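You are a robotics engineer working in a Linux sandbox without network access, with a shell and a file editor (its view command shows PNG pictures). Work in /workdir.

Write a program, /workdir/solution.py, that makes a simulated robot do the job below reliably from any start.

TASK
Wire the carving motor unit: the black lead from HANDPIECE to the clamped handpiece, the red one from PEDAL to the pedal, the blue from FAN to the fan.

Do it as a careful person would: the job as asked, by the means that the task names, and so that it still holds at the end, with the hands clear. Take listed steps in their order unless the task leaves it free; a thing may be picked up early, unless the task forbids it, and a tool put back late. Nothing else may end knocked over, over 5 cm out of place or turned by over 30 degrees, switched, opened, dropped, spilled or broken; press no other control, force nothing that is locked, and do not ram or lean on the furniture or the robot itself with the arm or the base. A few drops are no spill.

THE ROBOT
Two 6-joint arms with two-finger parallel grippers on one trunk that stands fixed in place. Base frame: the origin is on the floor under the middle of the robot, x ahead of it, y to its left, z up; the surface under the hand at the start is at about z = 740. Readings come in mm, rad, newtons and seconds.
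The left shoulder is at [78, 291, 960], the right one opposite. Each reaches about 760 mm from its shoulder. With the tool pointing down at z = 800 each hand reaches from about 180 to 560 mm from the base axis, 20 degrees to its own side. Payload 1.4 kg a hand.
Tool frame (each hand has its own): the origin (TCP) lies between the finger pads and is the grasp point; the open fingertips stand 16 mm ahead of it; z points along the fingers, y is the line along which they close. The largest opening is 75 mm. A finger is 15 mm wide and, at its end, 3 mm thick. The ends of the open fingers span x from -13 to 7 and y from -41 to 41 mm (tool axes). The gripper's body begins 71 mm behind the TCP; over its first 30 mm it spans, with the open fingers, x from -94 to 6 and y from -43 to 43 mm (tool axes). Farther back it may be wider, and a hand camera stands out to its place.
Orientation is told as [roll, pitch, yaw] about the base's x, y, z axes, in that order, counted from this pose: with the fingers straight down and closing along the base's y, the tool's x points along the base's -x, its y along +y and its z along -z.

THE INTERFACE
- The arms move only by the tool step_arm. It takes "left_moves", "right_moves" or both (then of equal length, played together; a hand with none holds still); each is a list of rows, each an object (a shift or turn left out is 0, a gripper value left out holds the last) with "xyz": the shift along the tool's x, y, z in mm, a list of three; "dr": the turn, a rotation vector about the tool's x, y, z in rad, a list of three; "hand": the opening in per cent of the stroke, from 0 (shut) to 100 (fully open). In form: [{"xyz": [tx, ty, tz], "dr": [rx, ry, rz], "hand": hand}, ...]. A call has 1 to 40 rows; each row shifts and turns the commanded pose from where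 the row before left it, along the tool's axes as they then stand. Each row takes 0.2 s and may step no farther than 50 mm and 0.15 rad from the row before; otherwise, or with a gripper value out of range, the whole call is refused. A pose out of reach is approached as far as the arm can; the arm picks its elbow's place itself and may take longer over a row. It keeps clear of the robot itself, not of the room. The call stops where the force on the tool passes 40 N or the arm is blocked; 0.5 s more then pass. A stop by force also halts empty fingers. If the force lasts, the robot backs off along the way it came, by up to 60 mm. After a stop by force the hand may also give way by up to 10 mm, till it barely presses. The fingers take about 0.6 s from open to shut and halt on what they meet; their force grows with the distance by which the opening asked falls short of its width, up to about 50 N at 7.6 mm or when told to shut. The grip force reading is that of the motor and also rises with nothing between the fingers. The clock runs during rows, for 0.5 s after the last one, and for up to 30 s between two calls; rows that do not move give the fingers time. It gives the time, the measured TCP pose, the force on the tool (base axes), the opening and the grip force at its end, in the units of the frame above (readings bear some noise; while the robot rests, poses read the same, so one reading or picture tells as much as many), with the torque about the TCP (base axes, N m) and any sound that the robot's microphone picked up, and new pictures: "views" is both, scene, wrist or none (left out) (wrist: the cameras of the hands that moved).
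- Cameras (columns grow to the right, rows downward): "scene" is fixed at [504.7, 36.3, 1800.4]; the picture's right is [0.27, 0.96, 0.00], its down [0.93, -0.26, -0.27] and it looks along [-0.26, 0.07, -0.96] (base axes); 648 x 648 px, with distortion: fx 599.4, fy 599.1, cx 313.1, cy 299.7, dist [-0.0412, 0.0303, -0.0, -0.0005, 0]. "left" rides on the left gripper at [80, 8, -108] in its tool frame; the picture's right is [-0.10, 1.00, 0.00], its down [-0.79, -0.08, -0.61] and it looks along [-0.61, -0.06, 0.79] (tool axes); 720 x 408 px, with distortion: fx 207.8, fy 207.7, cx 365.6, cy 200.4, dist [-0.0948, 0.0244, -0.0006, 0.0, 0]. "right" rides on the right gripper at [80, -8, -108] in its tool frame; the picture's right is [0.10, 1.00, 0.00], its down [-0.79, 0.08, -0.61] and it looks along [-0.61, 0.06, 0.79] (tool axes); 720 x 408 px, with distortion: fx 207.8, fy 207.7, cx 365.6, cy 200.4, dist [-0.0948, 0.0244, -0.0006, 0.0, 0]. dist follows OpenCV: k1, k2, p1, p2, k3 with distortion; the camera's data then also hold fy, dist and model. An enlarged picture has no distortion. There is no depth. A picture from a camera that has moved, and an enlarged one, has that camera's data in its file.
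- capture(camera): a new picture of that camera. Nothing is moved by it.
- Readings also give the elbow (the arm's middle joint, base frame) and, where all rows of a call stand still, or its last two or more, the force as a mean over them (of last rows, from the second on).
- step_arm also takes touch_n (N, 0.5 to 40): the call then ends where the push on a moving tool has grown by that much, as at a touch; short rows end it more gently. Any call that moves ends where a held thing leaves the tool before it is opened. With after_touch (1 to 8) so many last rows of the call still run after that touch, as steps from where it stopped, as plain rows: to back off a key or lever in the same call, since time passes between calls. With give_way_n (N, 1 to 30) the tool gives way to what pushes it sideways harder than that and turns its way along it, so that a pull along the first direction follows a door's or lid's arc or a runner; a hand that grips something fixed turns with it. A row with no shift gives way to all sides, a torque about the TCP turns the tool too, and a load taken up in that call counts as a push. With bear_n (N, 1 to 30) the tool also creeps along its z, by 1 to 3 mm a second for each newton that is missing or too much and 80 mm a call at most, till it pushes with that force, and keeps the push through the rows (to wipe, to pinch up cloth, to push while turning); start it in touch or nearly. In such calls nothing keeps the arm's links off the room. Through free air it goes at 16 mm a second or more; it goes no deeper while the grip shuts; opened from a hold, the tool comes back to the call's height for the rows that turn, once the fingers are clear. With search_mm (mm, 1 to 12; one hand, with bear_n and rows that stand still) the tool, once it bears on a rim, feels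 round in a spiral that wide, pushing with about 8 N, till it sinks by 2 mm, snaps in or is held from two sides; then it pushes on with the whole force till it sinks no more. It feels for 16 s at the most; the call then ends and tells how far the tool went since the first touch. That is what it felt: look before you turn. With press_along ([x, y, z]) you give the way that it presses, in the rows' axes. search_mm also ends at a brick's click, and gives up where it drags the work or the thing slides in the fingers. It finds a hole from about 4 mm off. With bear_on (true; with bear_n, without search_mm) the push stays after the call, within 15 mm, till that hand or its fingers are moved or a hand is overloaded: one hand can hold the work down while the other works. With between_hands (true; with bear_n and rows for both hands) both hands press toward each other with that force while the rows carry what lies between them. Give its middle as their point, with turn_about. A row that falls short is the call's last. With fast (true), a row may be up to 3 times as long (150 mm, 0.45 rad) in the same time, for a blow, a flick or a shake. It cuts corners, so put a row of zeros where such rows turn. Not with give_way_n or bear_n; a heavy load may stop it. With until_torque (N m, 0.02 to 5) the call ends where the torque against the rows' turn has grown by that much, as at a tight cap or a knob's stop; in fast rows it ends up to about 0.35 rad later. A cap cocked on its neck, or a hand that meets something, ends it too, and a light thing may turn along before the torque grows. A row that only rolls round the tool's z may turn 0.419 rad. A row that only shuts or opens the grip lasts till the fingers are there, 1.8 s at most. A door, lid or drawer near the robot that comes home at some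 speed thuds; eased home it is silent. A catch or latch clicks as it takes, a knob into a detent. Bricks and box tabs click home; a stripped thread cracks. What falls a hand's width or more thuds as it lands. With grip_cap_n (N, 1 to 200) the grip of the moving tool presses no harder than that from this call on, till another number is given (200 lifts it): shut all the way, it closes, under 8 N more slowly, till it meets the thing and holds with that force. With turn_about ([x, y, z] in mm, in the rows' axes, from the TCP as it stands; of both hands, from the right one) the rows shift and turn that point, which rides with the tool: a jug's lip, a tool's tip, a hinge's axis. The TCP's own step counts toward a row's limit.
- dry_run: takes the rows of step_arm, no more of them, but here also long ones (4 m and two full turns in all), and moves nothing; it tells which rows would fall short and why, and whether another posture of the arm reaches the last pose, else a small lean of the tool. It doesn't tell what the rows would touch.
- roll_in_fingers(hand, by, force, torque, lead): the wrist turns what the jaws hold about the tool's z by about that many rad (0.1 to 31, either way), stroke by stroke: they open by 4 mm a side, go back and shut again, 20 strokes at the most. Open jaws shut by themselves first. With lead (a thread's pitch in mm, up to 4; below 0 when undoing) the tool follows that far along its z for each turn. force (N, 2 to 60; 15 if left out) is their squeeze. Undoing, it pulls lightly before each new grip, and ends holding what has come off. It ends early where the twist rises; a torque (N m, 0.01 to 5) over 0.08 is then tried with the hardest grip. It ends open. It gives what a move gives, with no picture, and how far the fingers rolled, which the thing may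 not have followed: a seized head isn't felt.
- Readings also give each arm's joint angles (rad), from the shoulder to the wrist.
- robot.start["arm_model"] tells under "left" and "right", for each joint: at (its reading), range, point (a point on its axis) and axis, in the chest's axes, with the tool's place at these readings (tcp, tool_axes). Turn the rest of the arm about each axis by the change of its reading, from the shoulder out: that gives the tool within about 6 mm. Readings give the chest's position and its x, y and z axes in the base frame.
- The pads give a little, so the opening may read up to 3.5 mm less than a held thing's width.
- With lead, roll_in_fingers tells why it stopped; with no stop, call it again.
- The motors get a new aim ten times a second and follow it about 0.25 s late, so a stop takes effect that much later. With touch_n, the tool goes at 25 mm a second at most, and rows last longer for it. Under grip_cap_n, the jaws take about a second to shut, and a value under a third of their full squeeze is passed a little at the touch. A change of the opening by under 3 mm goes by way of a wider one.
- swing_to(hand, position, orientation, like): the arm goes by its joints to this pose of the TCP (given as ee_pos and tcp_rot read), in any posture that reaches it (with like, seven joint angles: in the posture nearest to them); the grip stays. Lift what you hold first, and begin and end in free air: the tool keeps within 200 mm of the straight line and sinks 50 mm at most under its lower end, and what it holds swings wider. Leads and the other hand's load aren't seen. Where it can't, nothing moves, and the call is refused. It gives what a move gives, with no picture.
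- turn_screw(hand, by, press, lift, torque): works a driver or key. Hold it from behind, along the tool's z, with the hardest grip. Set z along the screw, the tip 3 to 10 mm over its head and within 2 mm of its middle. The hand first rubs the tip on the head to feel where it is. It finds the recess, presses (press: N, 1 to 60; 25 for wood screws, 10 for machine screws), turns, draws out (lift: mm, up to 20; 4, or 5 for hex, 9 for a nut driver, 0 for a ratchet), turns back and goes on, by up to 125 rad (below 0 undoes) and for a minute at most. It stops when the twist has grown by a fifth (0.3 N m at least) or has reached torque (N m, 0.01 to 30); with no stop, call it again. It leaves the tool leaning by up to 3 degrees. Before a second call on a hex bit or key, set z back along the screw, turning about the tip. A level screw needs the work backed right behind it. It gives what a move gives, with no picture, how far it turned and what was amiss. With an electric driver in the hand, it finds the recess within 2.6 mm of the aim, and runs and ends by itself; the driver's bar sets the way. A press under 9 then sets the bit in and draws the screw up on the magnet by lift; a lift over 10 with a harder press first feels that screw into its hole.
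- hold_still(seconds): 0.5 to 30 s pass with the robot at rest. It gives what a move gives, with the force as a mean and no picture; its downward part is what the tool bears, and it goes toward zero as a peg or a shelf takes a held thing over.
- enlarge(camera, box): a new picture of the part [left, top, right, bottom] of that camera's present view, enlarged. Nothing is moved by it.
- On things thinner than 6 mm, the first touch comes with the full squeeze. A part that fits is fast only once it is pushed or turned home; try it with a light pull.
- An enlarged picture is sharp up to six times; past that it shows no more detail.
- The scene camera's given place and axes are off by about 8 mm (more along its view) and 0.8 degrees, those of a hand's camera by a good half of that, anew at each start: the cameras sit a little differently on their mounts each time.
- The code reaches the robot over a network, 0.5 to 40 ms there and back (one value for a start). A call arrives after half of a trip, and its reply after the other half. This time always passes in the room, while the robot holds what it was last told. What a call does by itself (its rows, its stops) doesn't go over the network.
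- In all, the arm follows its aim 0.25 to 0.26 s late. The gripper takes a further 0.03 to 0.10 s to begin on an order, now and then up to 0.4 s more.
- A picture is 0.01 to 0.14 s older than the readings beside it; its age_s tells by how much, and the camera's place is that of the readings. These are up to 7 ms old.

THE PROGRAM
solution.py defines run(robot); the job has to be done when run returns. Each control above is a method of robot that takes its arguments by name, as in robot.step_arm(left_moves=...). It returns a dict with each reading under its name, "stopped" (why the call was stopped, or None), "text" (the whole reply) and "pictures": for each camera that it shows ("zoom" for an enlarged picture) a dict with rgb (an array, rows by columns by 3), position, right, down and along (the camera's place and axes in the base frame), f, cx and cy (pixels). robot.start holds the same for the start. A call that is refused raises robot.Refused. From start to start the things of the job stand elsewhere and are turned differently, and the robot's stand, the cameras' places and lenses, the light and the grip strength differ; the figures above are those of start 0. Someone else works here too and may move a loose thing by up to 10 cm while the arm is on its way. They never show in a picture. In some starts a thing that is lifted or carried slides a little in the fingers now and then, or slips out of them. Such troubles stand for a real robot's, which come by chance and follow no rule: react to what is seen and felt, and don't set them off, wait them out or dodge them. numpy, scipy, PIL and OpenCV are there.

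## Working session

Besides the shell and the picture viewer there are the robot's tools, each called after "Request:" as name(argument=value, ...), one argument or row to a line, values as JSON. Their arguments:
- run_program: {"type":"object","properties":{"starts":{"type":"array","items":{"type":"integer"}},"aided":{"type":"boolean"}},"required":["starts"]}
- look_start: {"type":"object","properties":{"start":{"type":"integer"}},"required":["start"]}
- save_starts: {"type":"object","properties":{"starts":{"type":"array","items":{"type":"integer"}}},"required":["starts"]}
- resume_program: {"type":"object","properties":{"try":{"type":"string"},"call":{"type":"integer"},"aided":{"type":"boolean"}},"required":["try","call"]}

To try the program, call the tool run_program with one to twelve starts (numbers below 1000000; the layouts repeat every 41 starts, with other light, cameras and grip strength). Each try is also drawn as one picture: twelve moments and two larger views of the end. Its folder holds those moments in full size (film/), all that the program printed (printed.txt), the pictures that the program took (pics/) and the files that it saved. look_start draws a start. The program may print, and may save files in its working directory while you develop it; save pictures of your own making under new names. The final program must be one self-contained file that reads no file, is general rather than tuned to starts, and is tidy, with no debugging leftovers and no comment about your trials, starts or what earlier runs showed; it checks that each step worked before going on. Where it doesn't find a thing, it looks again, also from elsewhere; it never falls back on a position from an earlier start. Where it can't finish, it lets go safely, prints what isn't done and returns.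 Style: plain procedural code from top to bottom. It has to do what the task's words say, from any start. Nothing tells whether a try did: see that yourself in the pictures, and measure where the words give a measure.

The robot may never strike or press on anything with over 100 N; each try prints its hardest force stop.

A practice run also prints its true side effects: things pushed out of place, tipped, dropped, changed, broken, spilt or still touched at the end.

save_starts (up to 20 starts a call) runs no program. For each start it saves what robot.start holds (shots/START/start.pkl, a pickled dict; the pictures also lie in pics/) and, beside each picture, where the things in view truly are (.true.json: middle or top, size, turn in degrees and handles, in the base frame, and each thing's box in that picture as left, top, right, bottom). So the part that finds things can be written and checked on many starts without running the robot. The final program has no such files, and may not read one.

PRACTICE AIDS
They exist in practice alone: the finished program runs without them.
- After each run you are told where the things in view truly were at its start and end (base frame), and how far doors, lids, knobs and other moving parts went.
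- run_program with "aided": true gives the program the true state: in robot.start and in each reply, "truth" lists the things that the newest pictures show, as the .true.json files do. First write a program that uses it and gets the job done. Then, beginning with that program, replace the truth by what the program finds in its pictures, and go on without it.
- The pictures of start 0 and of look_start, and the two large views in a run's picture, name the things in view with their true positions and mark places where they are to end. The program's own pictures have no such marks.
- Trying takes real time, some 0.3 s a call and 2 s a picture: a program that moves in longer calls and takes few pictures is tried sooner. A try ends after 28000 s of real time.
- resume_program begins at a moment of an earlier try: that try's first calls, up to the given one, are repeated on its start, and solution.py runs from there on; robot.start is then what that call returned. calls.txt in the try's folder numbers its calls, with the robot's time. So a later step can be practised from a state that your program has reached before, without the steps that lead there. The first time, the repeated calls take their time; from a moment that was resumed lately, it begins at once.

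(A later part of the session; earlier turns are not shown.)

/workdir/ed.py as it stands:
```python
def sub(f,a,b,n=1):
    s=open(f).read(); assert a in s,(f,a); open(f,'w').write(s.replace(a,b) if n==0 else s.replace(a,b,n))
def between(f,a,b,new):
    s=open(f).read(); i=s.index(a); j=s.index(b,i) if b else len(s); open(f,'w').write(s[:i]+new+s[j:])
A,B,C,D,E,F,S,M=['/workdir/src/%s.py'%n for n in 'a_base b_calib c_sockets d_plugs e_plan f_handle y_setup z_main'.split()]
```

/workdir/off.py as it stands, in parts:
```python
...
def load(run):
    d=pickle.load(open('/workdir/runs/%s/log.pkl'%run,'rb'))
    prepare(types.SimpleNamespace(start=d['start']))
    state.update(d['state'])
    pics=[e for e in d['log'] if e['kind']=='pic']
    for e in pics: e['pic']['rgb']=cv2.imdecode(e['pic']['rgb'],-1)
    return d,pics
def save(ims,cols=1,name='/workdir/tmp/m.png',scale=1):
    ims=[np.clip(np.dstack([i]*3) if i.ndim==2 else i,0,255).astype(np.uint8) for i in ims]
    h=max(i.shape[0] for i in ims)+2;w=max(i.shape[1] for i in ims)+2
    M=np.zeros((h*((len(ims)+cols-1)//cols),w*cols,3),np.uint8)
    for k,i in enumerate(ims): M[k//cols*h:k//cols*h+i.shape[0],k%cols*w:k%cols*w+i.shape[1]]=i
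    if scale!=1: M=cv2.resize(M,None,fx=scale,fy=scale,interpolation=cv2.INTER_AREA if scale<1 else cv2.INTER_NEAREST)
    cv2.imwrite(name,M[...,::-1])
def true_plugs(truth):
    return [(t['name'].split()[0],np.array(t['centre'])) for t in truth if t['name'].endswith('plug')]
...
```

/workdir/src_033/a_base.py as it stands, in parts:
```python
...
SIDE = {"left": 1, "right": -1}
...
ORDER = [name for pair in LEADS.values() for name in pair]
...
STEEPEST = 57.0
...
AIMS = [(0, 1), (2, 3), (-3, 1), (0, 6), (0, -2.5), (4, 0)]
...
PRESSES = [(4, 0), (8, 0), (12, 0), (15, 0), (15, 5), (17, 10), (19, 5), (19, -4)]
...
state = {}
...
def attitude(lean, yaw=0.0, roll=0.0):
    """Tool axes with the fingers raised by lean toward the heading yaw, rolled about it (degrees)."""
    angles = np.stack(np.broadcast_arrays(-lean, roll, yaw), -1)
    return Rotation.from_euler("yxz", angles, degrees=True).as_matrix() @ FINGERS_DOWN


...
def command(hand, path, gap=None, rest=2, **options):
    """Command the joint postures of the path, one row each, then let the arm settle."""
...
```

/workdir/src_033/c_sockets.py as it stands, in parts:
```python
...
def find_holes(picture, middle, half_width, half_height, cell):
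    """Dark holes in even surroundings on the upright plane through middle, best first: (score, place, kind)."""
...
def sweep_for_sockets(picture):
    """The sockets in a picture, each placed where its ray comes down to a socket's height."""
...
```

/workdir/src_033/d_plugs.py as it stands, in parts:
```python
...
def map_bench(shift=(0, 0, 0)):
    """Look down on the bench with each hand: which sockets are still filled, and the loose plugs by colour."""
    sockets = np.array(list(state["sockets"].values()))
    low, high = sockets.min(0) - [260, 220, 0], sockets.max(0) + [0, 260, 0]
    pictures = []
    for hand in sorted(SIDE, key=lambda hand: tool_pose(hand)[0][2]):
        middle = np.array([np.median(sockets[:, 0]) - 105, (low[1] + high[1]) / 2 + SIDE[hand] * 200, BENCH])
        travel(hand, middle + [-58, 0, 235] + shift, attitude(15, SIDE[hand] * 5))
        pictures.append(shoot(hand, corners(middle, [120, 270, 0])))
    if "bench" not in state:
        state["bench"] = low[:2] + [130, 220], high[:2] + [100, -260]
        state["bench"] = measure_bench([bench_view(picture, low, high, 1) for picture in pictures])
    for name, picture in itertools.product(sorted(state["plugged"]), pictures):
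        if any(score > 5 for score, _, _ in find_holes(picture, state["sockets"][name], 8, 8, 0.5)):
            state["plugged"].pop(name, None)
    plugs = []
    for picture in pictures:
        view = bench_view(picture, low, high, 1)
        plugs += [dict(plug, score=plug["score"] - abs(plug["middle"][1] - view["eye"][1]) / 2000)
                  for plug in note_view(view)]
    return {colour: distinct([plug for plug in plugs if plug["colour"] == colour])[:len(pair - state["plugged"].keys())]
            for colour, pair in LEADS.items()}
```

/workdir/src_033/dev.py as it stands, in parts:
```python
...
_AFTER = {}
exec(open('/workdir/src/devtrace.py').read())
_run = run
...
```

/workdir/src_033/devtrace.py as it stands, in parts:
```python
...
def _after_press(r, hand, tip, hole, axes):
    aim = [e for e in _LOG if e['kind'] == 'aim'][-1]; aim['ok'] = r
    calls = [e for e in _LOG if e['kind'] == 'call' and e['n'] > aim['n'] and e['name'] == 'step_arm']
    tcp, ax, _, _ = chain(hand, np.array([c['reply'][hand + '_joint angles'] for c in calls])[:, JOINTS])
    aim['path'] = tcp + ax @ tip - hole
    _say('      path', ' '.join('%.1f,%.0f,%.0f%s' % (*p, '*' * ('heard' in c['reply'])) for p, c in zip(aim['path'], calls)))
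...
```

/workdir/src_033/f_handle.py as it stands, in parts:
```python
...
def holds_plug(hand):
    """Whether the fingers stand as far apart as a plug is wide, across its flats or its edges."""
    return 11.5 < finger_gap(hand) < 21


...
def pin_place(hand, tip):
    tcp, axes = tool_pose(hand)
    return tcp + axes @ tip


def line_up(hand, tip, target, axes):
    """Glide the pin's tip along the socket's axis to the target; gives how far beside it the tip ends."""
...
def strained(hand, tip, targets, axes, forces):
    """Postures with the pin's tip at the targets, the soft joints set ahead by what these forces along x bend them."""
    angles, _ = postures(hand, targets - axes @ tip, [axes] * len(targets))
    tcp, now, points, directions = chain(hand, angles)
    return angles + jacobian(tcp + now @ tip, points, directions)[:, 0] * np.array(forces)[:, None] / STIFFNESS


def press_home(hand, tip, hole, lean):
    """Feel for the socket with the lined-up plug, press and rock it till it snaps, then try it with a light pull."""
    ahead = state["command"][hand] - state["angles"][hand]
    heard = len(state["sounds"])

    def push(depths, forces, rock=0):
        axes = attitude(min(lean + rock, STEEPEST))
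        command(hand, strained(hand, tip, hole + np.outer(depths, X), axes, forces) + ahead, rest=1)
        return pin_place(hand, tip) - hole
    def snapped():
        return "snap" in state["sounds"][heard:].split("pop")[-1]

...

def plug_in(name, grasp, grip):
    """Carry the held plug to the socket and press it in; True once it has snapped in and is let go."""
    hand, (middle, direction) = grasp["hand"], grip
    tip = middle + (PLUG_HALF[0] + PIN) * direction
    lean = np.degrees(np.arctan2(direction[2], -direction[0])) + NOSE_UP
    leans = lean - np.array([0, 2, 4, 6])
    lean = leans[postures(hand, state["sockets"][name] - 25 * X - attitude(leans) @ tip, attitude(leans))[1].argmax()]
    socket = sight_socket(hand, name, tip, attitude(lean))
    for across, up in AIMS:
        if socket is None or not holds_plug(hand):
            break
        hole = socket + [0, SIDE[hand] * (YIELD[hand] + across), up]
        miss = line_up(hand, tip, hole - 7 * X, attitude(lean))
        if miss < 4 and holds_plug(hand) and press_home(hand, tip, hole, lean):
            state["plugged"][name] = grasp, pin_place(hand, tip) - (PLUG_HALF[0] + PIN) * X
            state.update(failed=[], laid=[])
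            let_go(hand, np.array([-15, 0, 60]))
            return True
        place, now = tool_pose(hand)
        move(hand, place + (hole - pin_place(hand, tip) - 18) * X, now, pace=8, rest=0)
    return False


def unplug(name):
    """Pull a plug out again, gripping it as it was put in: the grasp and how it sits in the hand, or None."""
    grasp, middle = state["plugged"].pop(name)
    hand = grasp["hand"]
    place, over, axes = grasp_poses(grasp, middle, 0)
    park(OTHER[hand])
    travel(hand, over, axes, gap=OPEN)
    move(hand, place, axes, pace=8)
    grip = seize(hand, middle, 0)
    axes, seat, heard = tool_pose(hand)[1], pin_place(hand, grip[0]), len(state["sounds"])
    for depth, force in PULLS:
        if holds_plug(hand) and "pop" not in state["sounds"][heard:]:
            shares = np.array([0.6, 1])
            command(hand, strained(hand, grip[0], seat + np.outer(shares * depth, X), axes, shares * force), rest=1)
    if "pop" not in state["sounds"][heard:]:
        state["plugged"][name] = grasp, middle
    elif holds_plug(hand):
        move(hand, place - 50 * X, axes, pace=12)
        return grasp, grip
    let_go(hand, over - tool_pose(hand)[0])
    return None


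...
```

View /workdir/tmp/m.png

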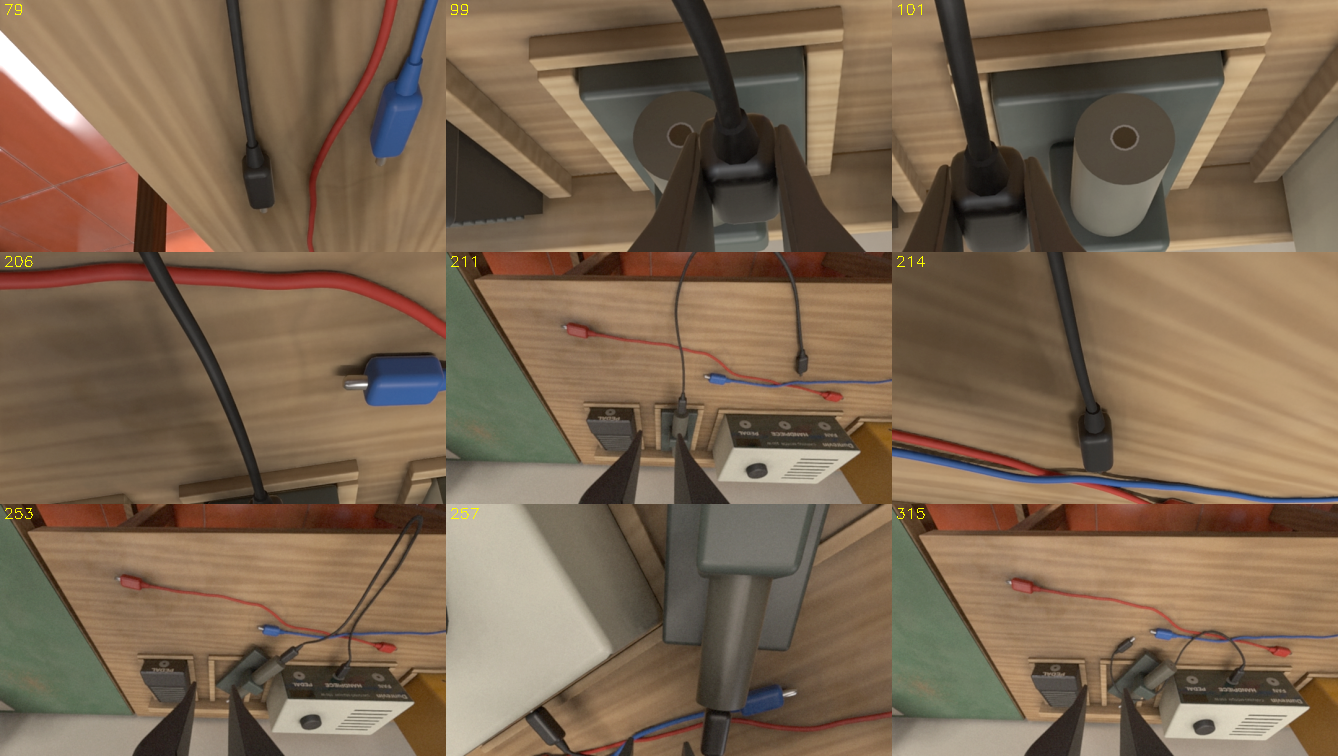

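```bash
cd /workdir && python - <<'P'
import numpy as np
C=[l.split() for l in open('runs/033_start28/calls.txt') if l[0].isdigit()]
t=np.array([float(c[1]) for c in C])
print(' '.join('%s:%.1f%s'%(c[0],d,'' if c[3]=='step_arm' else c[3][0]) for c,d in list(zip(C[1:],np.diff(t)))[78:178]))
P
grep -B3 -A2 -m1 "press_home" runs/034_start28/trace.txt | cut -c1-250
```

```text
80:1.8 81:0.0e 82:4.3 83:1.0 84:0.9 85:0.9 86:1.0 87:0.9 88:1.0 89:1.1 90:1.2 91:1.2 92:1.1 93:1.2 94:1.1 95:1.2 96:1.5 97:1.0 98:0.9 99:1.8 100:3.3 101:3.3 102:3.4 103:3.3 104:1.6 105:3.1 106:3.2 107:2.9 108:2.7 109:1.0 110:0.9 111:1.0 112:0.9 113:1.0 114:1.1 115:1.1 116:1.2 117:1.1 118:1.1 119:1.2 120:1.1 121:1.4 122:1.5 123:1.6 124:2.5 125:1.0 126:0.9 127:0.9 128:1.0 129:0.9 130:1.0 131:1.2 132:1.2 133:1.7 134:2.7 135:3.0 136:2.7 137:1.0 138:0.9 139:0.9 140:1.0 141:0.9 142:1.0 143:1.1 144:1.2 145:1.1 146:1.2 147:1.5 148:0.9 149:1.0 150:1.7 151:3.4 152:3.3 153:3.4 154:3.3 155:1.0 156:0.9 157:0.9 158:1.0 159:0.9 160:1.0 161:1.1 162:1.2 163:1.1 164:1.1 165:1.2 166:1.1 167:1.2 168:1.5 169:1.6 170:1.7 171:2.6 172:2.2 173:1.3 174:2.4 175:0.0e 176:3.5 177:0.0e 178:2.6 179:0.0e
#85 t=182 line_up(left) -> 0.57
      true tip [-8.5  0.   0. ] 92 model [-6.8  2.1  1.2]
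   #95 191.5 ['heard: snap']
#98 t=195 press_home(left) -> True
      path -3.9,0,1 -0.6,1,2 0.9,2,0 2.7,1,-0 2.8,0,-2 5.2,1,-2 9.1,1,-1 13.4,3,-1 18.3,3,-0* 12.4,1,-1 8.4,-1,-2 12.7,1,-1
#99 t=196 set_gap(left) -> 27.90
```

```bash
cd /workdir && cat > t42.py <<'P'
exec(open('off.py').read())
import collections
G=collections.defaultdict(list); Dp=collections.defaultdict(list); last=collections.Counter()
dev={'handpiece':('clamped handpiece',-94.5),'pedal':('speed pedal',-83),'fan':('dust fan',-71)}
for run in sorted(sum([glob.glob('runs/%s_start*'%a) for a in sys.argv[1:]],[])):
    d=pickle.load(open(run+'/log.pkl','rb')); M=[e for e in d['log'] if e['kind']=='pic' and e['by']=='map_bench']
    for e in d['log']:
        if e['kind']!='aim' or not e.get('ok'): continue
        G[e['hand'],e['name']].append(e['path'][-3,0]-e['path'][-2,0])
        nm,off=dev.get(e['name'],('carving motor unit',-77.5)); row=[]
        for ms in ([m for m in M if m['n']>e['n']][:2],M[-2:]):
            T=[t for m in ms for t in m['truth']]
            P=[p for c,p in true_plugs(T) if np.linalg.norm(p-e['tsock']+15*X)<12]; Dv=[t['centre'][0] for t in T if t['name']==nm]
            row.append(P[0][0]-Dv[0]-off if P and Dv else np.nan)
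        Dp[e['name']].append(row)
        if np.nanmin(row+[0])<-1.6: print(run,e['name'],row,e['path'][:,0])
for k,v in sorted(G.items()): print(k,len(v),np.percentile(v,[0,50,90,100]))
for k,v in Dp.items(): v=np.array(v); print(k,[dict(sorted(collections.Counter(c[~np.isnan(c)].tolist()).items())) for c in v.T])
P
python t42.py 025 030 031 032 034; python - <<'P'
import numpy as np
C=[l.split() for l in open('runs/033_start30/calls.txt') if l[0].isdigit()]
t=np.array([float(c[1]) for c in C])
print(' '.join('%s:%.1f%s'%(c[0],d,'' if c[3]=='step_arm' else c[3][0:2]) for c,d in list(zip(C[1:],np.diff(t)))[58:165]))
P
```

```text
runs/025_start101 HANDPIECE [np.float64(-2.5), np.float64(-1.5)] [-2.  -0.7  2.6  4.   5.1  5.9  7.1  8.3  9.9 11.1 17.3 18.9 13.2 10.8 12.6]
runs/025_start55 handpiece [np.float64(-1.5), np.float64(-4.5)] [-3.6 -1.   1.2  1.4  2.5  3.3  5.6  6.4 13.7 14.8  8.7  6.5  9.2]
runs/025_start87 pedal [np.float64(-2.0), np.float64(0.0)] [-1.6  1.1  4.   3.6  4.4  5.8  6.7  7.1  8.  11.3 13.1 13.1 12.2 13.6]
runs/032_start127 pedal [np.float64(-2.0), np.float64(-1.0)] [-1.5  0.5  2.7  4.9  5.4  5.1  7.2 10.1 13.  14.5 14.2 12.8 14.2]
runs/032_start135 handpiece [np.float64(-0.5), np.float64(-2.5)] [-1.7 -2.2 -2.1 -0.6  0.9  2.5  7.8 11.9  8.   5.9  7.9]
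runs/032_start135 handpiece [np.float64(-1.5), np.float64(-2.5)] [-2.9 -2.1 -1.  -0.4  0.5  3.1  8.1  9.7 12.9  8.8  6.8  8.5]
runs/032_start135 handpiece [np.float64(-2.5), np.float64(-2.5)] [-1.5 -1.   0.   0.3  2.1  4.6  8.9 11.  13.6 10.1  7.8  9.6]
runs/032_start95 HANDPIECE [np.float64(-2.5), np.float64(-2.5)] [-2.3 -0.3  2.6  4.6  5.3  5.5  6.6  7.8  9.1 10.3 14.2 18.1 11.7 10.4 11.4]
('left', 'FAN') 44 [-0.3  1.   1.9  2.4]
('left', 'HANDPIECE') 22 [0.3 1.5 2.  2.3]
('left', 'PEDAL') 24 [0.9 1.6 2.2 2.8]
('left', 'fan') 44 [-0.2  0.7  1.2  1.5]
('left', 'handpiece') 9 [2.2 3.7 3.9 4. ]
('right', 'HANDPIECE') 24 [1.2 2.  3.5 3.9]
('right', 'PEDAL') 22 [0.4 1.3 2.2 2.5]
('right', 'handpiece') 39 [0.2 1.3 2.1 2.4]
('right', 'pedal') 64 [-0.1  0.8  1.4  1.8]
HANDPIECE [{-2.5: 2, -1.5: 2, -0.5: 29, 0.5: 12}, {-2.5: 1, -1.5: 7, -0.5: 34, 0.5: 3}]
handpiece [{-2.5: 1, -1.5: 7, -0.5: 32, 0.5: 7}, {-4.5: 1, -2.5: 3, -1.5: 5, -0.5: 34, 0.5: 4}]
pedal [{-2.0: 2, -1.0: 32, 0.0: 29, 1.0: 1}, {-1.0: 23, 0.0: 38, 1.0: 3}]
PEDAL [{-1.5: 8, -0.5: 29, 0.5: 8}, {-1.5: 7, -0.5: 29, 0.5: 9}]
fan [{-1.0: 4, 0.0: 32, 1.0: 8}, {-1.0: 4, 0.0: 32, 1.0: 8}]
FAN [{-1.5: 9, -0.5: 30, 0.5: 5}, {-1.5: 9, -0.5: 30, 0.5: 5}]
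60:0.0en 61:4.2 62:4.0 63:0.0en 64:2.4 65:2.2 66:0.9 67:0.7 68:2.6 69:1.3 70:1.7 71:29.4 72:4.3 73:8.5ho 74:6.0 75:4.9 76:2.3 77:0.1en 78:1.7 79:0.0en 80:3.7 81:2.7 82:2.8 83:0.9 84:0.9 85:1.0 86:0.9 87:0.9 88:1.2 89:1.1 90:1.1 91:1.2 92:1.1 93:1.1 94:1.6 95:0.9 96:0.9 97:1.3 98:2.2 99:2.7 100:0.0en 101:3.0 102:0.0en 103:4.1 104:2.3 105:0.0en 106:2.6 107:2.1 108:0.9 109:0.9 110:0.8 111:1.3 112:1.9 113:2.4 114:0.0en 115:1.7 116:0.1en 117:3.8 118:0.9 119:1.0 120:0.9 121:1.0 122:1.1 123:1.1 124:1.1 125:1.2 126:1.6 127:1.5 128:0.9 129:1.0 130:1.3 131:2.2 132:2.1 133:0.7sw 134:0.0en 135:3.0 136:0.7sw 137:0.0en 138:5.4 139:3.8 140:0.0en 141:2.1 142:2.2 143:1.3 144:1.9 145:1.8 146:1.7 147:1.3 148:2.4 149:0.0en 150:2.3 151:0.0en 152:2.2 153:1.9 154:1.0 155:0.7 156:1.3 157:1.8 158:23.4 159:4.9 160:8.5ho 161:6.2 162:4.5 163:2.3 164:0.1en 165:1.8 166:0.0en
```

```bash
cd /workdir && cat > t43.py <<'P'
exec(open('off.py').read())
import collections
S_=collections.defaultdict(list)
for r in sorted(sum([glob.glob('runs/%s_start*'%a) for a in sys.argv[1:]],[])):
    d,pics=load(r[5:]); M=[e for e in pics if e['by']=='map_bench']
    for pair in zip(M[2::2],M[3::2]):
        state.update(errors=pair[0]['errors'],sockets=pair[0]['sockets'])
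        for n in ORDER:
            s=max([h[0] for e in pair for h in find_holes(e['pic'],state['sockets'][n],8,8,0.5)]+[0])
            S_[n,n in pair[0]['plugged']].append(s)
for k,v in sorted(S_.items()): print(k,len(v),np.percentile(v,[0,5,25,50,99,100]))
P
python t43.py 030 031 032 034
```

```text
('FAN', False) 247 [ 0.   9.4 12.7 13.9 19.  19.3]
('FAN', True) 33 [0. 0. 0. 0. 0. 0.]
('HANDPIECE', False) 70 [ 0.   8.6 11.9 13.7 19.1 19.1]
('HANDPIECE', True) 210 [0. 0. 0. 0. 0. 0.]
('PEDAL', False) 153 [ 0.   7.5 11.7 13.4 19.3 19.4]
('PEDAL', True) 127 [0. 0. 0. 0. 0. 0.]
('fan', False) 214 [ 0.   6.4 11.3 12.4 18.4 18.6]
('fan', True) 66 [0. 0. 0. 0. 0. 0.]
('handpiece', False) 48 [ 0.   0.   3.6  5.  11.6 12.3]
('handpiece', True) 232 [0. 0. 0. 0. 0. 0.]
('pedal', False) 119 [ 0.   0.   9.1 11.  16.8 17.2]
('pedal', True) 161 [0. 0. 0. 0. 0. 0.]
```

```bash
cd /workdir && python - <<'P'
exec(open('ed.py').read())
between(F,'def press_home','def plug_in','''def snapped(mark):
    """Whether a plug has been heard to snap in since that mark in the sounds, and not to pop out again."""
    return "snap" in state["sounds"][mark:].split("pop")[-1]


def press_home(hand, tip, hole, lean):
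    """Feel for the socket with the lined-up plug, and press and rock it till it snaps.

    Then try it with a light pull, and press it to the bottom once more.
    """
    ahead = state["command"][hand] - state["angles"][hand]
    mark = len(state["sounds"])

    def push(depths, forces, rock=0):
        axes = attitude(min(lean + rock, STEEPEST))
        command(hand, strained(hand, tip, hole + np.outer(depths, X), axes, forces) + ahead, rest=1)
        return pin_place(hand, tip) - hole

    def ease(depth, force, rock):
        return push(depth - np.array([0.1, 0.25]) * force, [force / 2, 0], rock)[0]

    at = push([-4], [0.3])
    for depth in np.arange(-1.5, 22, 2.5):
        before, at = at, push([depth], [0.3])
        if depth - at[0] > 2 and at[0] - before[0] < 1.2:
            break
    else:
        return
    for force, rock in PRESSES:
        at = push(at[0] + np.array([1, 2]), [force - 2, force], rock)
        if snapped(mark) or np.linalg.norm(at[1:]) > 4 + force / 4 or "force" in str(state["reply"]["stopped"]):
            break
    seated = ease(at[0], force, rock)
    if snapped(mark):
        push([seated - 1], [-3], rock)
        at = push(np.linspace(seated, at[0], 4), np.linspace(0, force, 4), rock)
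        ease(at[0], force, rock)


''')
sub(F,'''    for across, up in AIMS:
''','''    mark = len(state["sounds"])
    for across, up in AIMS:
''')
sub(F,'''        miss = line_up(hand, tip, hole - 7 * X, attitude(lean))
        if miss < 4 and holds_plug(hand) and press_home(hand, tip, hole, lean):
''','''        if line_up(hand, tip, hole - 7 * X, attitude(lean)) < 4 and holds_plug(hand):
            press_home(hand, tip, hole, lean)
        if snapped(mark):
''')
s=open(F).read().replace('axes, seat, heard =','axes, seat, mark =').replace('[heard:]','[mark:]'); open(F,'w').write(s)
sub(D,'''    for name, picture in itertools.product(sorted(state["plugged"]), pictures):
        if any(score > 5 for''','''    plain = 3 if "pop" in state["sounds"] else 7
    for name, picture in itertools.product(sorted(state["plugged"]), pictures):
        if any(score > plain for''')
T='/workdir/src/devtrace.py'
sub(T,"aim['ok'] = r\n","r = aim['ok'] = 'snap' in ''.join(str(e['reply'].get('heard', '')) for e in _LOG if e['kind'] == 'call' and e['n'] > aim['n']).split('pop')[-1]\n")
P
grep -n "heard" src/[a-z]_*.py | grep -v "^src/x_"; sh build.sh; python -c "import solution"; python - <<'P'
import pickle, numpy as np, glob
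# force readings at the end of the press that snapped
F=[]
for r in glob.glob('runs/03[014]_start*'):
    for e in pickle.load(open(r+'/log.pkl','rb'))['log']:
        if e['kind']=='call' and 'snap' in str(e['reply'].get('heard','')):
            h='left' if 'left_moves' in e['args'] else 'right'; F.append(np.linalg.norm(e['reply'][h+'_contact_force']))
print(len(F),np.percentile(F,[0,10,50,90,100]).round(1))
P
```

```text
src/a_base.py:229:    state["sounds"] += str(reply.get("heard", ""))
src/f_handle.py:143:    """Whether a plug has been heard to snap in since that mark in the sounds, and not to pop out again."""
156 [ 0.4  2.6 14.9 19.3 36.4]
```

Request:
run_program(
  starts=[69,110,71,112,137,138,139,136],
  aided=true,
)

```text
start 69: the program ran to its end; ended at 102 s after 78 calls; force stops 0; side effects: none; picture: runs/035_start69/film.png
truly, at the start (base frame, mm): red lead middle [357.0, -86.0, 743.0]; red plug middle [412.0, 137.0, 747.0], turned 66.0 degrees; red plug middle [305.0, -310.0, 747.0], turned 73.0 degrees; blue lead middle [384.0, 143.0, 744.0]; blue plug middle [364.0, 371.0, 747.0], turned 130.0 degrees; blue plug middle [380.0, -85.0, 747.0], turned -52.0 degrees; black lead middle [374.0, 120.0, 744.0]; black plug middle [407.0, 343.0, 747.0], turned -11.0 degrees; black plug middle [312.0, -99.0, 747.0], turned -80.0 degrees; clamped handpiece middle [505.0, -150.0, 772.0], turned -90.0 degrees; carving motor unit middle [521.0, 60.0, 800.0], turned -90.0 degrees; speed pedal middle [517.0, -290.0, 765.0], turned -90.0 degrees; dust fan middle [529.0, 320.0, 837.0], turned -90.0 degrees
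truly, at the end (base frame, mm): red lead middle [357.0, -86.0, 743.0]; red plug middle [412.0, 137.0, 747.0], turned 66.0 degrees; red plug middle [305.0, -310.0, 747.0], turned 73.0 degrees; blue lead middle [384.0, 143.0, 744.0]; blue plug middle [364.0, 371.0, 747.0], turned 130.0 degrees; blue plug middle [380.0, -85.0, 747.0], turned -52.0 degrees; black lead middle [374.0, 120.0, 744.0]; black plug middle [407.0, 343.0, 747.0], turned -11.0 degrees; black plug middle [312.0, -99.0, 747.0], turned -80.0 degrees; gold ball burr middle [325.0, 545.0, 770.0], turned -90.0 degrees; blue taper burr middle [325.0, 585.0, 771.0], turned -90.0 degrees; ribbed lock ring middle [170.0, 550.0, 755.0], turned -90.0 degrees; burr block middle [325.0, 585.0, 750.0], turned -90.0 degrees; collet spindle middle [325.0, 625.0, 789.0], turned -90.0 degrees; dust fan middle [529.0, 320.0, 837.0], turned -90.0 degrees; pierced panel middle [360.0, -700.0, 794.0], turned 0.0 degrees
The six sockets were not all found.
Not done: the black lead is not in the socket HANDPIECE.
Not done: the black lead is not in the socket handpiece.
Not done: the red lead is not in the socket PEDAL.
Not done: the red lead is not in the socket pedal.
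Not done: the blue lead is not in the socket FAN.
Not done: the blue lead is not in the socket fan.
t=102 maps 0 presses [0, 0, 0, 0, 0, 0]
real 128 s, cpu 12 s, pics 44

start 110: the program ran to its end; ended at 893 s after 455 calls; force stops 1, the hardest at 40 N; side effects: none; picture: runs/035_start110/film.png
truly, at the start (base frame, mm): red lead middle [357.0, -87.0, 743.0]; red plug middle [412.0, 136.0, 747.0], turned 66.0 degrees; red plug middle [305.0, -310.0, 747.0], turned 73.0 degrees; blue lead middle [384.0, 143.0, 744.0]; blue plug middle [364.0, 371.0, 747.0], turned 130.0 degrees; blue plug middle [380.0, -85.0, 747.0], turned -52.0 degrees; black lead middle [374.0, 120.0, 744.0]; black plug middle [407.0, 343.0, 747.0], turned -11.0 degrees; black plug middle [311.0, -99.0, 747.0], turned -80.0 degrees; carving motor unit middle [521.0, 60.0, 800.0], turned -90.0 degrees; dust fan middle [529.0, 320.0, 837.0], turned -90.0 degrees; clamped handpiece middle [504.0, -150.0, 772.0], turned -90.0 degrees; speed pedal middle [516.0, -290.0, 765.0], turned -90.0 degrees
truly, at the end (base frame, mm): red lead middle [335.0, -157.0, 759.0]; red plug middle [444.0, -18.0, 780.0], turned -90.0 degrees; red plug middle [434.0, -290.0, 762.0], turned -168.0 degrees; blue lead middle [332.0, 222.0, 762.0]; blue plug middle [458.0, 284.0, 771.0], turned -45.0 degrees; blue plug middle [443.0, 138.0, 778.0], turned 0.0 degrees; black lead middle [319.0, -30.0, 762.0]; black plug middle [443.0, 60.0, 779.0], turned -142.0 degrees; black plug middle [410.0, -151.0, 785.0], turned 90.0 degrees; gold ball burr middle [325.0, 545.0, 770.0], turned -90.0 degrees; blue taper burr middle [325.0, 585.0, 771.0], turned -90.0 degrees; ribbed lock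 ring middle [170.0, 550.0, 755.0], turned -90.0 degrees; burr block middle [325.0, 585.0, 750.0], turned -90.0 degrees; collet spindle middle [325.0, 625.0, 789.0], turned -90.0 degrees; dust fan middle [529.0, 320.0, 837.0], turned -90.0 degrees; pierced panel middle [360.0, -700.0, 794.0], turned 0.0 degrees
t=893 maps 10 presses [7, 1, 1, 1, 1, 1]
real 1337 s, cpu 43 s, pics 86

start 71: the program ran to its end; ended at 631 s after 343 calls; force stops 0; side effects: none; picture: runs/035_start71/film.png
truly, at the start (base frame, mm): red lead middle [467.0, -227.0, 743.0]; red plug middle [465.0, 3.0, 747.0], turned 5.0 degrees; red plug middle [469.0, -457.0, 747.0], turned 22.0 degrees; blue lead middle [457.0, 41.0, 743.0]; blue plug middle [470.0, 271.0, 747.0], turned 100.0 degrees; blue plug middle [444.0, -188.0, 747.0], turned 115.0 degrees; black lead middle [332.0, 27.0, 743.0]; black plug middle [337.0, 257.0, 747.0], turned 91.0 degrees; black plug middle [327.0, -203.0, 747.0], turned 36.0 degrees; gold ball burr middle [375.0, 445.0, 770.0], turned -90.0 degrees; blue taper burr middle [375.0, 485.0, 771.0], turned -90.0 degrees; ribbed lock ring middle [220.0, 450.0, 755.0], turned -90.0 degrees; collet spindle middle [375.0, 525.0, 789.0], turned -90.0 degrees; burr block middle [375.0, 485.0, 750.0], turned -90.0 degrees; nose tip middle [250.0, 525.0, 745.0], turned -90.0 degrees; drive coupling middle [150.0, 530.0, 750.0], turned -90.0 degrees
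truly, at the end (base frame, mm): red lead middle [385.0, -258.0, 757.0]; red plug middle [493.0, -118.0, 779.0], turned -89.0 degrees; red plug middle [483.0, -390.0, 762.0], turned 176.0 degrees; blue lead middle [382.0, 121.0, 762.0]; blue plug middle [509.0, 185.0, 771.0], turned 27.0 degrees; blue plug middle [492.0, 38.0, 778.0], turned -7.0 degrees; black lead middle [365.0, -141.0, 758.0]; black plug middle [493.0, -40.0, 780.0], turned -31.0 degrees; black plug middle [460.0, -251.0, 785.0], turned -169.0 degrees; ribbed lock ring middle [220.0, 450.0, 755.0], turned -90.0 degrees; gold ball burr middle [375.0, 445.0, 770.0], turned -90.0 degrees; blue taper burr middle [375.0, 485.0, 771.0], turned -90.0 degrees; collet spindle middle [375.0, 525.0, 789.0], turned -90.0 degrees; nose tip middle [250.0, 525.0, 745.0], turned -90.0 degrees; burr block middle [375.0, 485.0, 750.0], turned -90.0 degrees; drive coupling middle [150.0, 530.0, 750.0], turned -90.0 degrees
t=631 maps 8 presses [1, 1, 1, 1, 1, 1]
real 938 s, cpu 35 s, pics 66

start 112: the program ran to its end; ended at 613 s after 328 calls; force stops 0; side effects: none; picture: runs/035_start112/film.png
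truly, at the start (base frame, mm): red lead middle [467.0, -227.0, 743.0]; red plug middle [465.0, 3.0, 747.0], turned 5.0 degrees; red plug middle [469.0, -457.0, 747.0], turned 22.0 degrees; blue lead middle [457.0, 41.0, 743.0]; blue plug middle [470.0, 271.0, 747.0], turned 100.0 degrees; blue plug middle [444.0, -188.0, 747.0], turned 115.0 degrees; black lead middle [332.0, 27.0, 743.0]; black plug middle [337.0, 257.0, 747.0], turned 91.0 degrees; black plug middle [327.0, -203.0, 747.0], turned 36.0 degrees; gold ball burr middle [375.0, 445.0, 770.0], turned -90.0 degrees; blue taper burr middle [375.0, 485.0, 771.0], turned -90.0 degrees; ribbed lock ring middle [220.0, 450.0, 755.0], turned -90.0 degrees; collet spindle middle [375.0, 525.0, 789.0], turned -90.0 degrees; burr block middle [375.0, 485.0, 750.0], turned -90.0 degrees; nose tip middle [250.0, 525.0, 745.0], turned -90.0 degrees; drive coupling middle [150.0, 530.0, 750.0], turned -90.0 degrees
truly, at the end (base frame, mm): red lead middle [385.0, -257.0, 757.0]; red plug middle [493.0, -118.0, 779.0], turned -90.0 degrees; red plug middle [484.0, -389.0, 764.0], turned -8.0 degrees; blue lead middle [382.0, 119.0, 762.0]; blue plug middle [508.0, 185.0, 771.0], turned -21.0 degrees; blue plug middle [494.0, 38.0, 780.0], turned 24.0 degrees; black lead middle [365.0, -132.0, 763.0]; black plug middle [493.0, -40.0, 780.0], turned 33.0 degrees; black plug middle [460.0, -250.0, 784.0], turned -90.0 degrees; ribbed lock ring middle [220.0, 450.0, 755.0], turned -90.0 degrees; gold ball burr middle [375.0, 445.0, 770.0], turned -90.0 degrees; blue taper burr middle [375.0, 485.0, 771.0], turned -90.0 degrees; collet spindle middle [375.0, 525.0, 789.0], turned -90.0 degrees; burr block middle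 [375.0, 485.0, 750.0], turned -90.0 degrees; drive coupling middle [150.0, 530.0, 750.0], turned -90.0 degrees; speed pedal middle [567.0, -390.0, 765.0], turned -90.0 degrees
t=613 maps 8 presses [1, 1, 1, 1, 1, 1]
real 909 s, cpu 32 s, pics 64

start 137: the program ran to its end; ended at 621 s after 325 calls; force stops 0; side effects: none; picture: runs/035_start137/film.png
truly, at the start (base frame, mm): red lead middle [484.0, 82.0, 743.0]; red plug middle [434.0, 307.0, 747.0], turned 90.0 degrees; red plug middle [512.0, -145.0, 747.0], turned 81.0 degrees; blue lead middle [430.0, 212.0, 744.0]; blue plug middle [380.0, 436.0, 747.0], turned -31.0 degrees; blue plug middle [479.0, -12.0, 747.0], turned -106.0 degrees; black lead middle [405.0, 230.0, 743.0]; black plug middle [418.0, 459.0, 747.0], turned -102.0 degrees; black plug middle [392.0, 1.0, 747.0], turned 30.0 degrees; lantern post middle [297.0, -650.0, 810.0], turned 0.0 degrees; lantern post middle [343.0, -650.0, 810.0], turned 0.0 degrees; pierced panel middle [460.0, -600.0, 794.0], turned 0.0 degrees; pierced panel middle [460.0, -630.0, 794.0], turned 0.0 degrees; pierced panel middle [460.0, -660.0, 794.0], turned 0.0 degrees; post block middle [320.0, -695.0, 752.0], turned -90.0 degrees; lantern post middle [343.0, -740.0, 810.0], turned 0.0 degrees
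truly, at the end (base frame, mm): red lead middle [435.0, -58.0, 758.0]; red plug middle [544.0, 82.0, 780.0], turned -89.0 degrees; red plug middle [535.0, -190.0, 763.0], turned 166.0 degrees; blue lead middle [432.0, 319.0, 761.0]; blue plug middle [558.0, 385.0, 771.0], turned 6.0 degrees; blue plug middle [543.0, 238.0, 778.0], turned -2.0 degrees; black lead middle [415.0, 58.0, 761.0]; black plug middle [543.0, 160.0, 779.0], turned -90.0 degrees; black plug middle [510.0, -49.0, 786.0], turned -42.0 degrees; lantern post middle [297.0, -650.0, 810.0], turned 0.0 degrees; lantern post middle [343.0, -650.0, 810.0], turned 0.0 degrees; pierced panel middle [460.0, -600.0, 794.0], turned 0.0 degrees; ribbed lock ring middle [270.0, 650.0, 755.0], turned -90.0 degrees; pierced panel middle [460.0, -630.0, 794.0], turned 0.0 degrees; gold ball burr middle [425.0, 645.0, 770.0], turned -90.0 degrees; pierced panel middle [460.0, -660.0, 794.0], turned 0.0 degrees
t=621 maps 8 presses [1, 1, 1, 1, 1, 1]
real 972 s, cpu 30 s, pics 64

start 138: the program ran to its end; ended at 676 s after 366 calls; force stops 0; side effects: none; picture: runs/035_start138/film.png
truly, at the start (base frame, mm): red lead middle [380.0, -38.0, 743.0]; red plug middle [432.0, 186.0, 747.0], turned 20.0 degrees; red plug middle [348.0, -265.0, 747.0], turned -44.0 degrees; blue lead middle [376.0, 247.0, 744.0]; blue plug middle [348.0, 474.0, 747.0], turned -41.0 degrees; blue plug middle [411.0, 21.0, 748.0], turned -83.0 degrees; black lead middle [351.0, 46.0, 743.0]; black plug middle [422.0, 263.0, 747.0], turned -135.0 degrees; black plug middle [289.0, -173.0, 747.0], turned -86.0 degrees; carving motor unit middle [521.0, 110.0, 800.0], turned -90.0 degrees; clamped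 handpiece middle [504.0, -100.0, 772.0], turned -90.0 degrees; dust fan middle [529.0, 370.0, 837.0], turned -90.0 degrees; speed pedal middle [516.0, -240.0, 765.0], turned -90.0 degrees
truly, at the end (base frame, mm): red lead middle [335.0, -107.0, 758.0]; red plug middle [443.0, 32.0, 780.0], turned -90.0 degrees; red plug middle [434.0, -240.0, 762.0], turned -159.0 degrees; blue lead middle [332.0, 269.0, 762.0]; blue plug middle [458.0, 335.0, 771.0], turned -25.0 degrees; blue plug middle [443.0, 188.0, 778.0], turned 2.0 degrees; black lead middle [315.0, 9.0, 761.0]; black plug middle [443.0, 110.0, 779.0], turned -90.0 degrees; black plug middle [410.0, -99.0, 785.0], turned -37.0 degrees; gold ball burr middle [325.0, 595.0, 770.0], turned -90.0 degrees; blue taper burr middle [325.0, 635.0, 771.0], turned -90.0 degrees; ribbed lock ring middle [170.0, 600.0, 755.0], turned -90.0 degrees; dust fan middle [529.0, 370.0, 837.0], turned -90.0 degrees; pierced panel middle [360.0, -650.0, 794.0], turned 0.0 degrees; burr block middle [325.0, 635.0, 750.0], turned -90.0 degrees; lantern post middle [243.0, -700.0, 810.0], turned 0.0 degrees
t=676 maps 8 presses [1, 1, 1, 1, 1, 1]
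real 1040 s, cpu 36 s, pics 72

start 139: the program ran to its end; ended at 636 s after 330 calls; force stops 0; side effects: none; picture: runs/035_start139/film.png
truly, at the start (base frame, mm): red lead middle [430.0, 24.0, 743.0]; red plug middle [477.0, 249.0, 747.0], turned 86.0 degrees; red plug middle [383.0, -200.0, 747.0], turned 80.0 degrees; blue lead middle [423.0, 213.0, 744.0]; blue plug middle [399.0, 442.0, 747.0], turned 82.0 degrees; blue plug middle [473.0, -9.0, 748.0], turned -71.0 degrees; black lead middle [439.0, 132.0, 743.0]; black plug middle [469.0, 359.0, 747.0], turned -80.0 degrees; black plug middle [429.0, -96.0, 747.0], turned -82.0 degrees; lantern post middle [293.0, -650.0, 810.0], turned 0.0 degrees; ribbed lock ring middle [220.0, 650.0, 755.0], turned -90.0 degrees; lantern post middle [247.0, -650.0, 810.0], turned 0.0 degrees; pierced panel middle [410.0, -600.0, 794.0], turned 0.0 degrees; gold ball burr middle [375.0, 645.0, 770.0], turned -90.0 degrees; pierced panel middle [410.0, -630.0, 794.0], turned 0.0 degrees; blue taper burr middle [375.0, 685.0, 771.0], turned -90.0 degrees
truly, at the end (base frame, mm): red lead middle [386.0, -54.0, 757.0]; red plug middle [494.0, 82.0, 780.0], turned 145.0 degrees; red plug middle [485.0, -190.0, 763.0], turned 179.0 degrees; blue lead middle [383.0, 324.0, 764.0]; blue plug middle [509.0, 385.0, 772.0], turned -150.0 degrees; blue plug middle [494.0, 238.0, 780.0], turned -36.0 degrees; black lead middle [365.0, 59.0, 761.0]; black plug middle [494.0, 160.0, 779.0], turned -90.0 degrees; black plug middle [459.0, -49.0, 785.0], turned -75.0 degrees; lantern post middle [247.0, -650.0, 810.0], turned 0.0 degrees; lantern post middle [293.0, -650.0, 810.0], turned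 0.0 degrees; pierced panel middle [410.0, -600.0, 794.0], turned 0.0 degrees; pierced panel middle [410.0, -630.0, 794.0], turned 0.0 degrees; gold ball burr middle [375.0, 645.0, 770.0], turned -90.0 degrees; ribbed lock ring middle [220.0, 650.0, 755.0], turned -90.0 degrees; pierced panel middle [410.0, -660.0, 794.0], turned 0.0 degrees
t=636 maps 8 presses [1, 1, 1, 1, 1, 1]
real 991 s, cpu 35 s, pics 68

start 136: the program ran to its end; ended at 628 s after 330 calls; force stops 0; side effects: none; picture: runs/035_start136/film.png
truly, at the start (base frame, mm): red lead middle [378.0, -87.0, 745.0]; red plug middle [413.0, 138.0, 748.0], turned -99.0 degrees; red plug middle [354.0, -313.0, 747.0], turned -70.0 degrees; blue lead middle [379.0, 214.0, 743.0]; blue plug middle [382.0, 444.0, 747.0], turned 97.0 degrees; blue plug middle [364.0, -15.0, 747.0], turned 39.0 degrees; black lead middle [388.0, -20.0, 743.0]; black plug middle [406.0, 208.0, 747.0], turned 14.0 degrees; black plug middle [374.0, -248.0, 747.0], turned 6.0 degrees; carving motor unit middle [521.0, 110.0, 800.0], turned -90.0 degrees; clamped handpiece middle [504.0, -100.0, 772.0], turned -90.0 degrees; dust fan middle [529.0, 370.0, 837.0], turned -90.0 degrees; speed pedal middle [516.0, -240.0, 765.0], turned -90.0 degrees
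truly, at the end (base frame, mm): red lead middle [336.0, -105.0, 757.0]; red plug middle [444.0, 33.0, 780.0], turned 169.0 degrees; red plug middle [434.0, -240.0, 762.0], turned -172.0 degrees; blue lead middle [333.0, 271.0, 763.0]; blue plug middle [458.0, 336.0, 772.0], turned -83.0 degrees; blue plug middle [445.0, 188.0, 780.0], turned -2.0 degrees; black lead middle [317.0, 10.0, 758.0]; black plug middle [444.0, 110.0, 780.0], turned -12.0 degrees; black plug middle [410.0, -101.0, 785.0], turned 120.0 degrees; gold ball burr middle [325.0, 595.0, 770.0], turned -90.0 degrees; dust fan middle [529.0, 370.0, 837.0], turned -90.0 degrees; blue taper burr middle [325.0, 635.0, 771.0], turned -90.0 degrees; ribbed lock ring middle [170.0, 600.0, 755.0], turned -90.0 degrees; pierced panel middle [360.0, -650.0, 794.0], turned 0.0 degrees; burr block middle [325.0, 635.0, 750.0], turned -90.0 degrees; lantern post middle [243.0, -700.0, 810.0], turned 0.0 degrees
t=628 maps 8 presses [1, 1, 1, 1, 1, 1]
real 938 s, cpu 33 s, pics 66
```

```bash
cd /workdir && cat > t44.py <<'P'
exec(open('off.py').read())
d,pics=load(sys.argv[1]); ims=[]
print({h:np.degrees(state['errors'][h][:6]) for h in SIDE})
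for e in [e for e in pics if e['by']=='survey_sockets'][:6]:
    print(e['n'],[(round(float(h[0]),1),h[1].round().astype(int).tolist(),h[2]) for h in sweep_for_sockets(e['pic'])])
    ims.append(cv2.resize(e['pic']['rgb'],(446,253),interpolation=cv2.INTER_AREA))
save(ims,3)
P
python t44.py 035_start69; grep -A1 "line_up\|press_home" runs/035_start110/trace.txt | grep "true tip\|path" | head -16 | cut -c1-170; grep "pick()" runs/035_start110/trace.txt | head -5
```

```text
{'left': array([-0.1, -0.2, -0.2, -1.4,  0.5, -0.8]), 'right': array([-0.2, -0.1, -0.1, -0.5, -1.7,  1.5])}
21 [(16.1, [490, -20, 775], 'ring'), (16.1, [489, 63, 775], 'ring'), (14.9, [488, 146, 775], 'ring'), (5.1, [445, -155, 786], 'handpiece')]
24 [(16.4, [484, -23, 775], 'ring'), (14.6, [483, 59, 775], 'ring'), (14.1, [483, 140, 775], 'ring'), (13.5, [487, 291, 773], 'fan')]
27 [(14.5, [482, 133, 775], 'ring'), (12.4, [487, 288, 772], 'fan')]
31 [(16.1, [477, 70, 775], 'ring'), (14.8, [477, -12, 775], 'ring'), (13.3, [477, 152, 775], 'ring'), (7.0, [432, -146, 786], 'handpiece')]
34 [(14.4, [474, 72, 775], 'ring'), (14.3, [474, -8, 775], 'ring'), (6.9, [430, -147, 786], 'handpiece')]
37 [(5.9, [431, -144, 786], 'handpiece')]
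      true tip [  0.5   1.  -12. ] 90 model [-11.1   2.    1.4]
      path -10.8,1,-5 -10.2,1,-7 -9.7,1,-7 -10.9,1,-7
      true tip [  0.5   3.  -11. ] 91 model [-11.7   4.4   2.4]
      path -10.8,1,-6 -10.6,1,-9 -10.0,0,-7 -10.9,1,-8
      true tip [  0.5  -2.  -13. ] 90 model [-11.1  -0.6   0.5]
      path -10.0,1,-4 -10.0,1,-6 -9.4,1,-5 -10.8,0,-6
      true tip [  0.5   3.  -11. ] 91 model [-11.3   3.3   2.3]
      true tip [  0.5   1.  -16. ] 91 model [-11.2   1.6  -2. ]
      path -10.5,0,-5 -10.4,1,-7 -10.0,1,-6 -10.8,0,-6
      true tip [  0.5   5.  -12. ] 91 model [-11.1   5.8   1.2]
      path -10.7,2,-6 -10.1,2,-7 -10.4,2,-7 -11.3,2,-7
      true tip [0.5 1.  2. ] 99 model [-4.5  1.6  1.9]
      path -4.0,0,0 -3.0,-0,-1 -2.8,-0,-4 -1.4,0,-3 -0.8,1,-4 1.5,0,-5 3.1,0,-4 4.3,-0,-4 4.7,1,-4 5.1,1,-4 9.5,1,-3* 5.0,-0,-5 4.6,-1,-6 8.8,0,-3 4.6,-0,-6
      true tip [-7.5 -1.   2. ] 92 model [-8.  -0.7  1.4]
      path -3.2,-1,1 -1.4,-1,0 0.9,-1,-0 1.7,1,-2 1.6,0,-2 2.4,0,-1 4.6,-0,-1 7.3,-2,-0 13.9,-1,2* 10.3,0,-2 9.5,1,-2 13.9,-2,-1 10.5,0,-2
      true tip [-14.5   0.    0. ] 92 model [-7.  -1.3 -0.3]
#71 t=118 pick() -> ([-2.9 -0.  19.1], [-0.8 -0.   0.6])
#103 t=208 pick() -> ([-7.4  0.  16.4], [-0.7 -0.   0.7])
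#181 t=368 pick() -> ([-0.4  0.  16.5], [-0.7  0.   0.8])
#222 t=471 pick() -> ([ 6.3  0.  19.9], [-1.  -0.   0.3])
#236 t=492 pick() -> ([-5.4 -0.  18.5], [-0.8 -0.   0.6])
```

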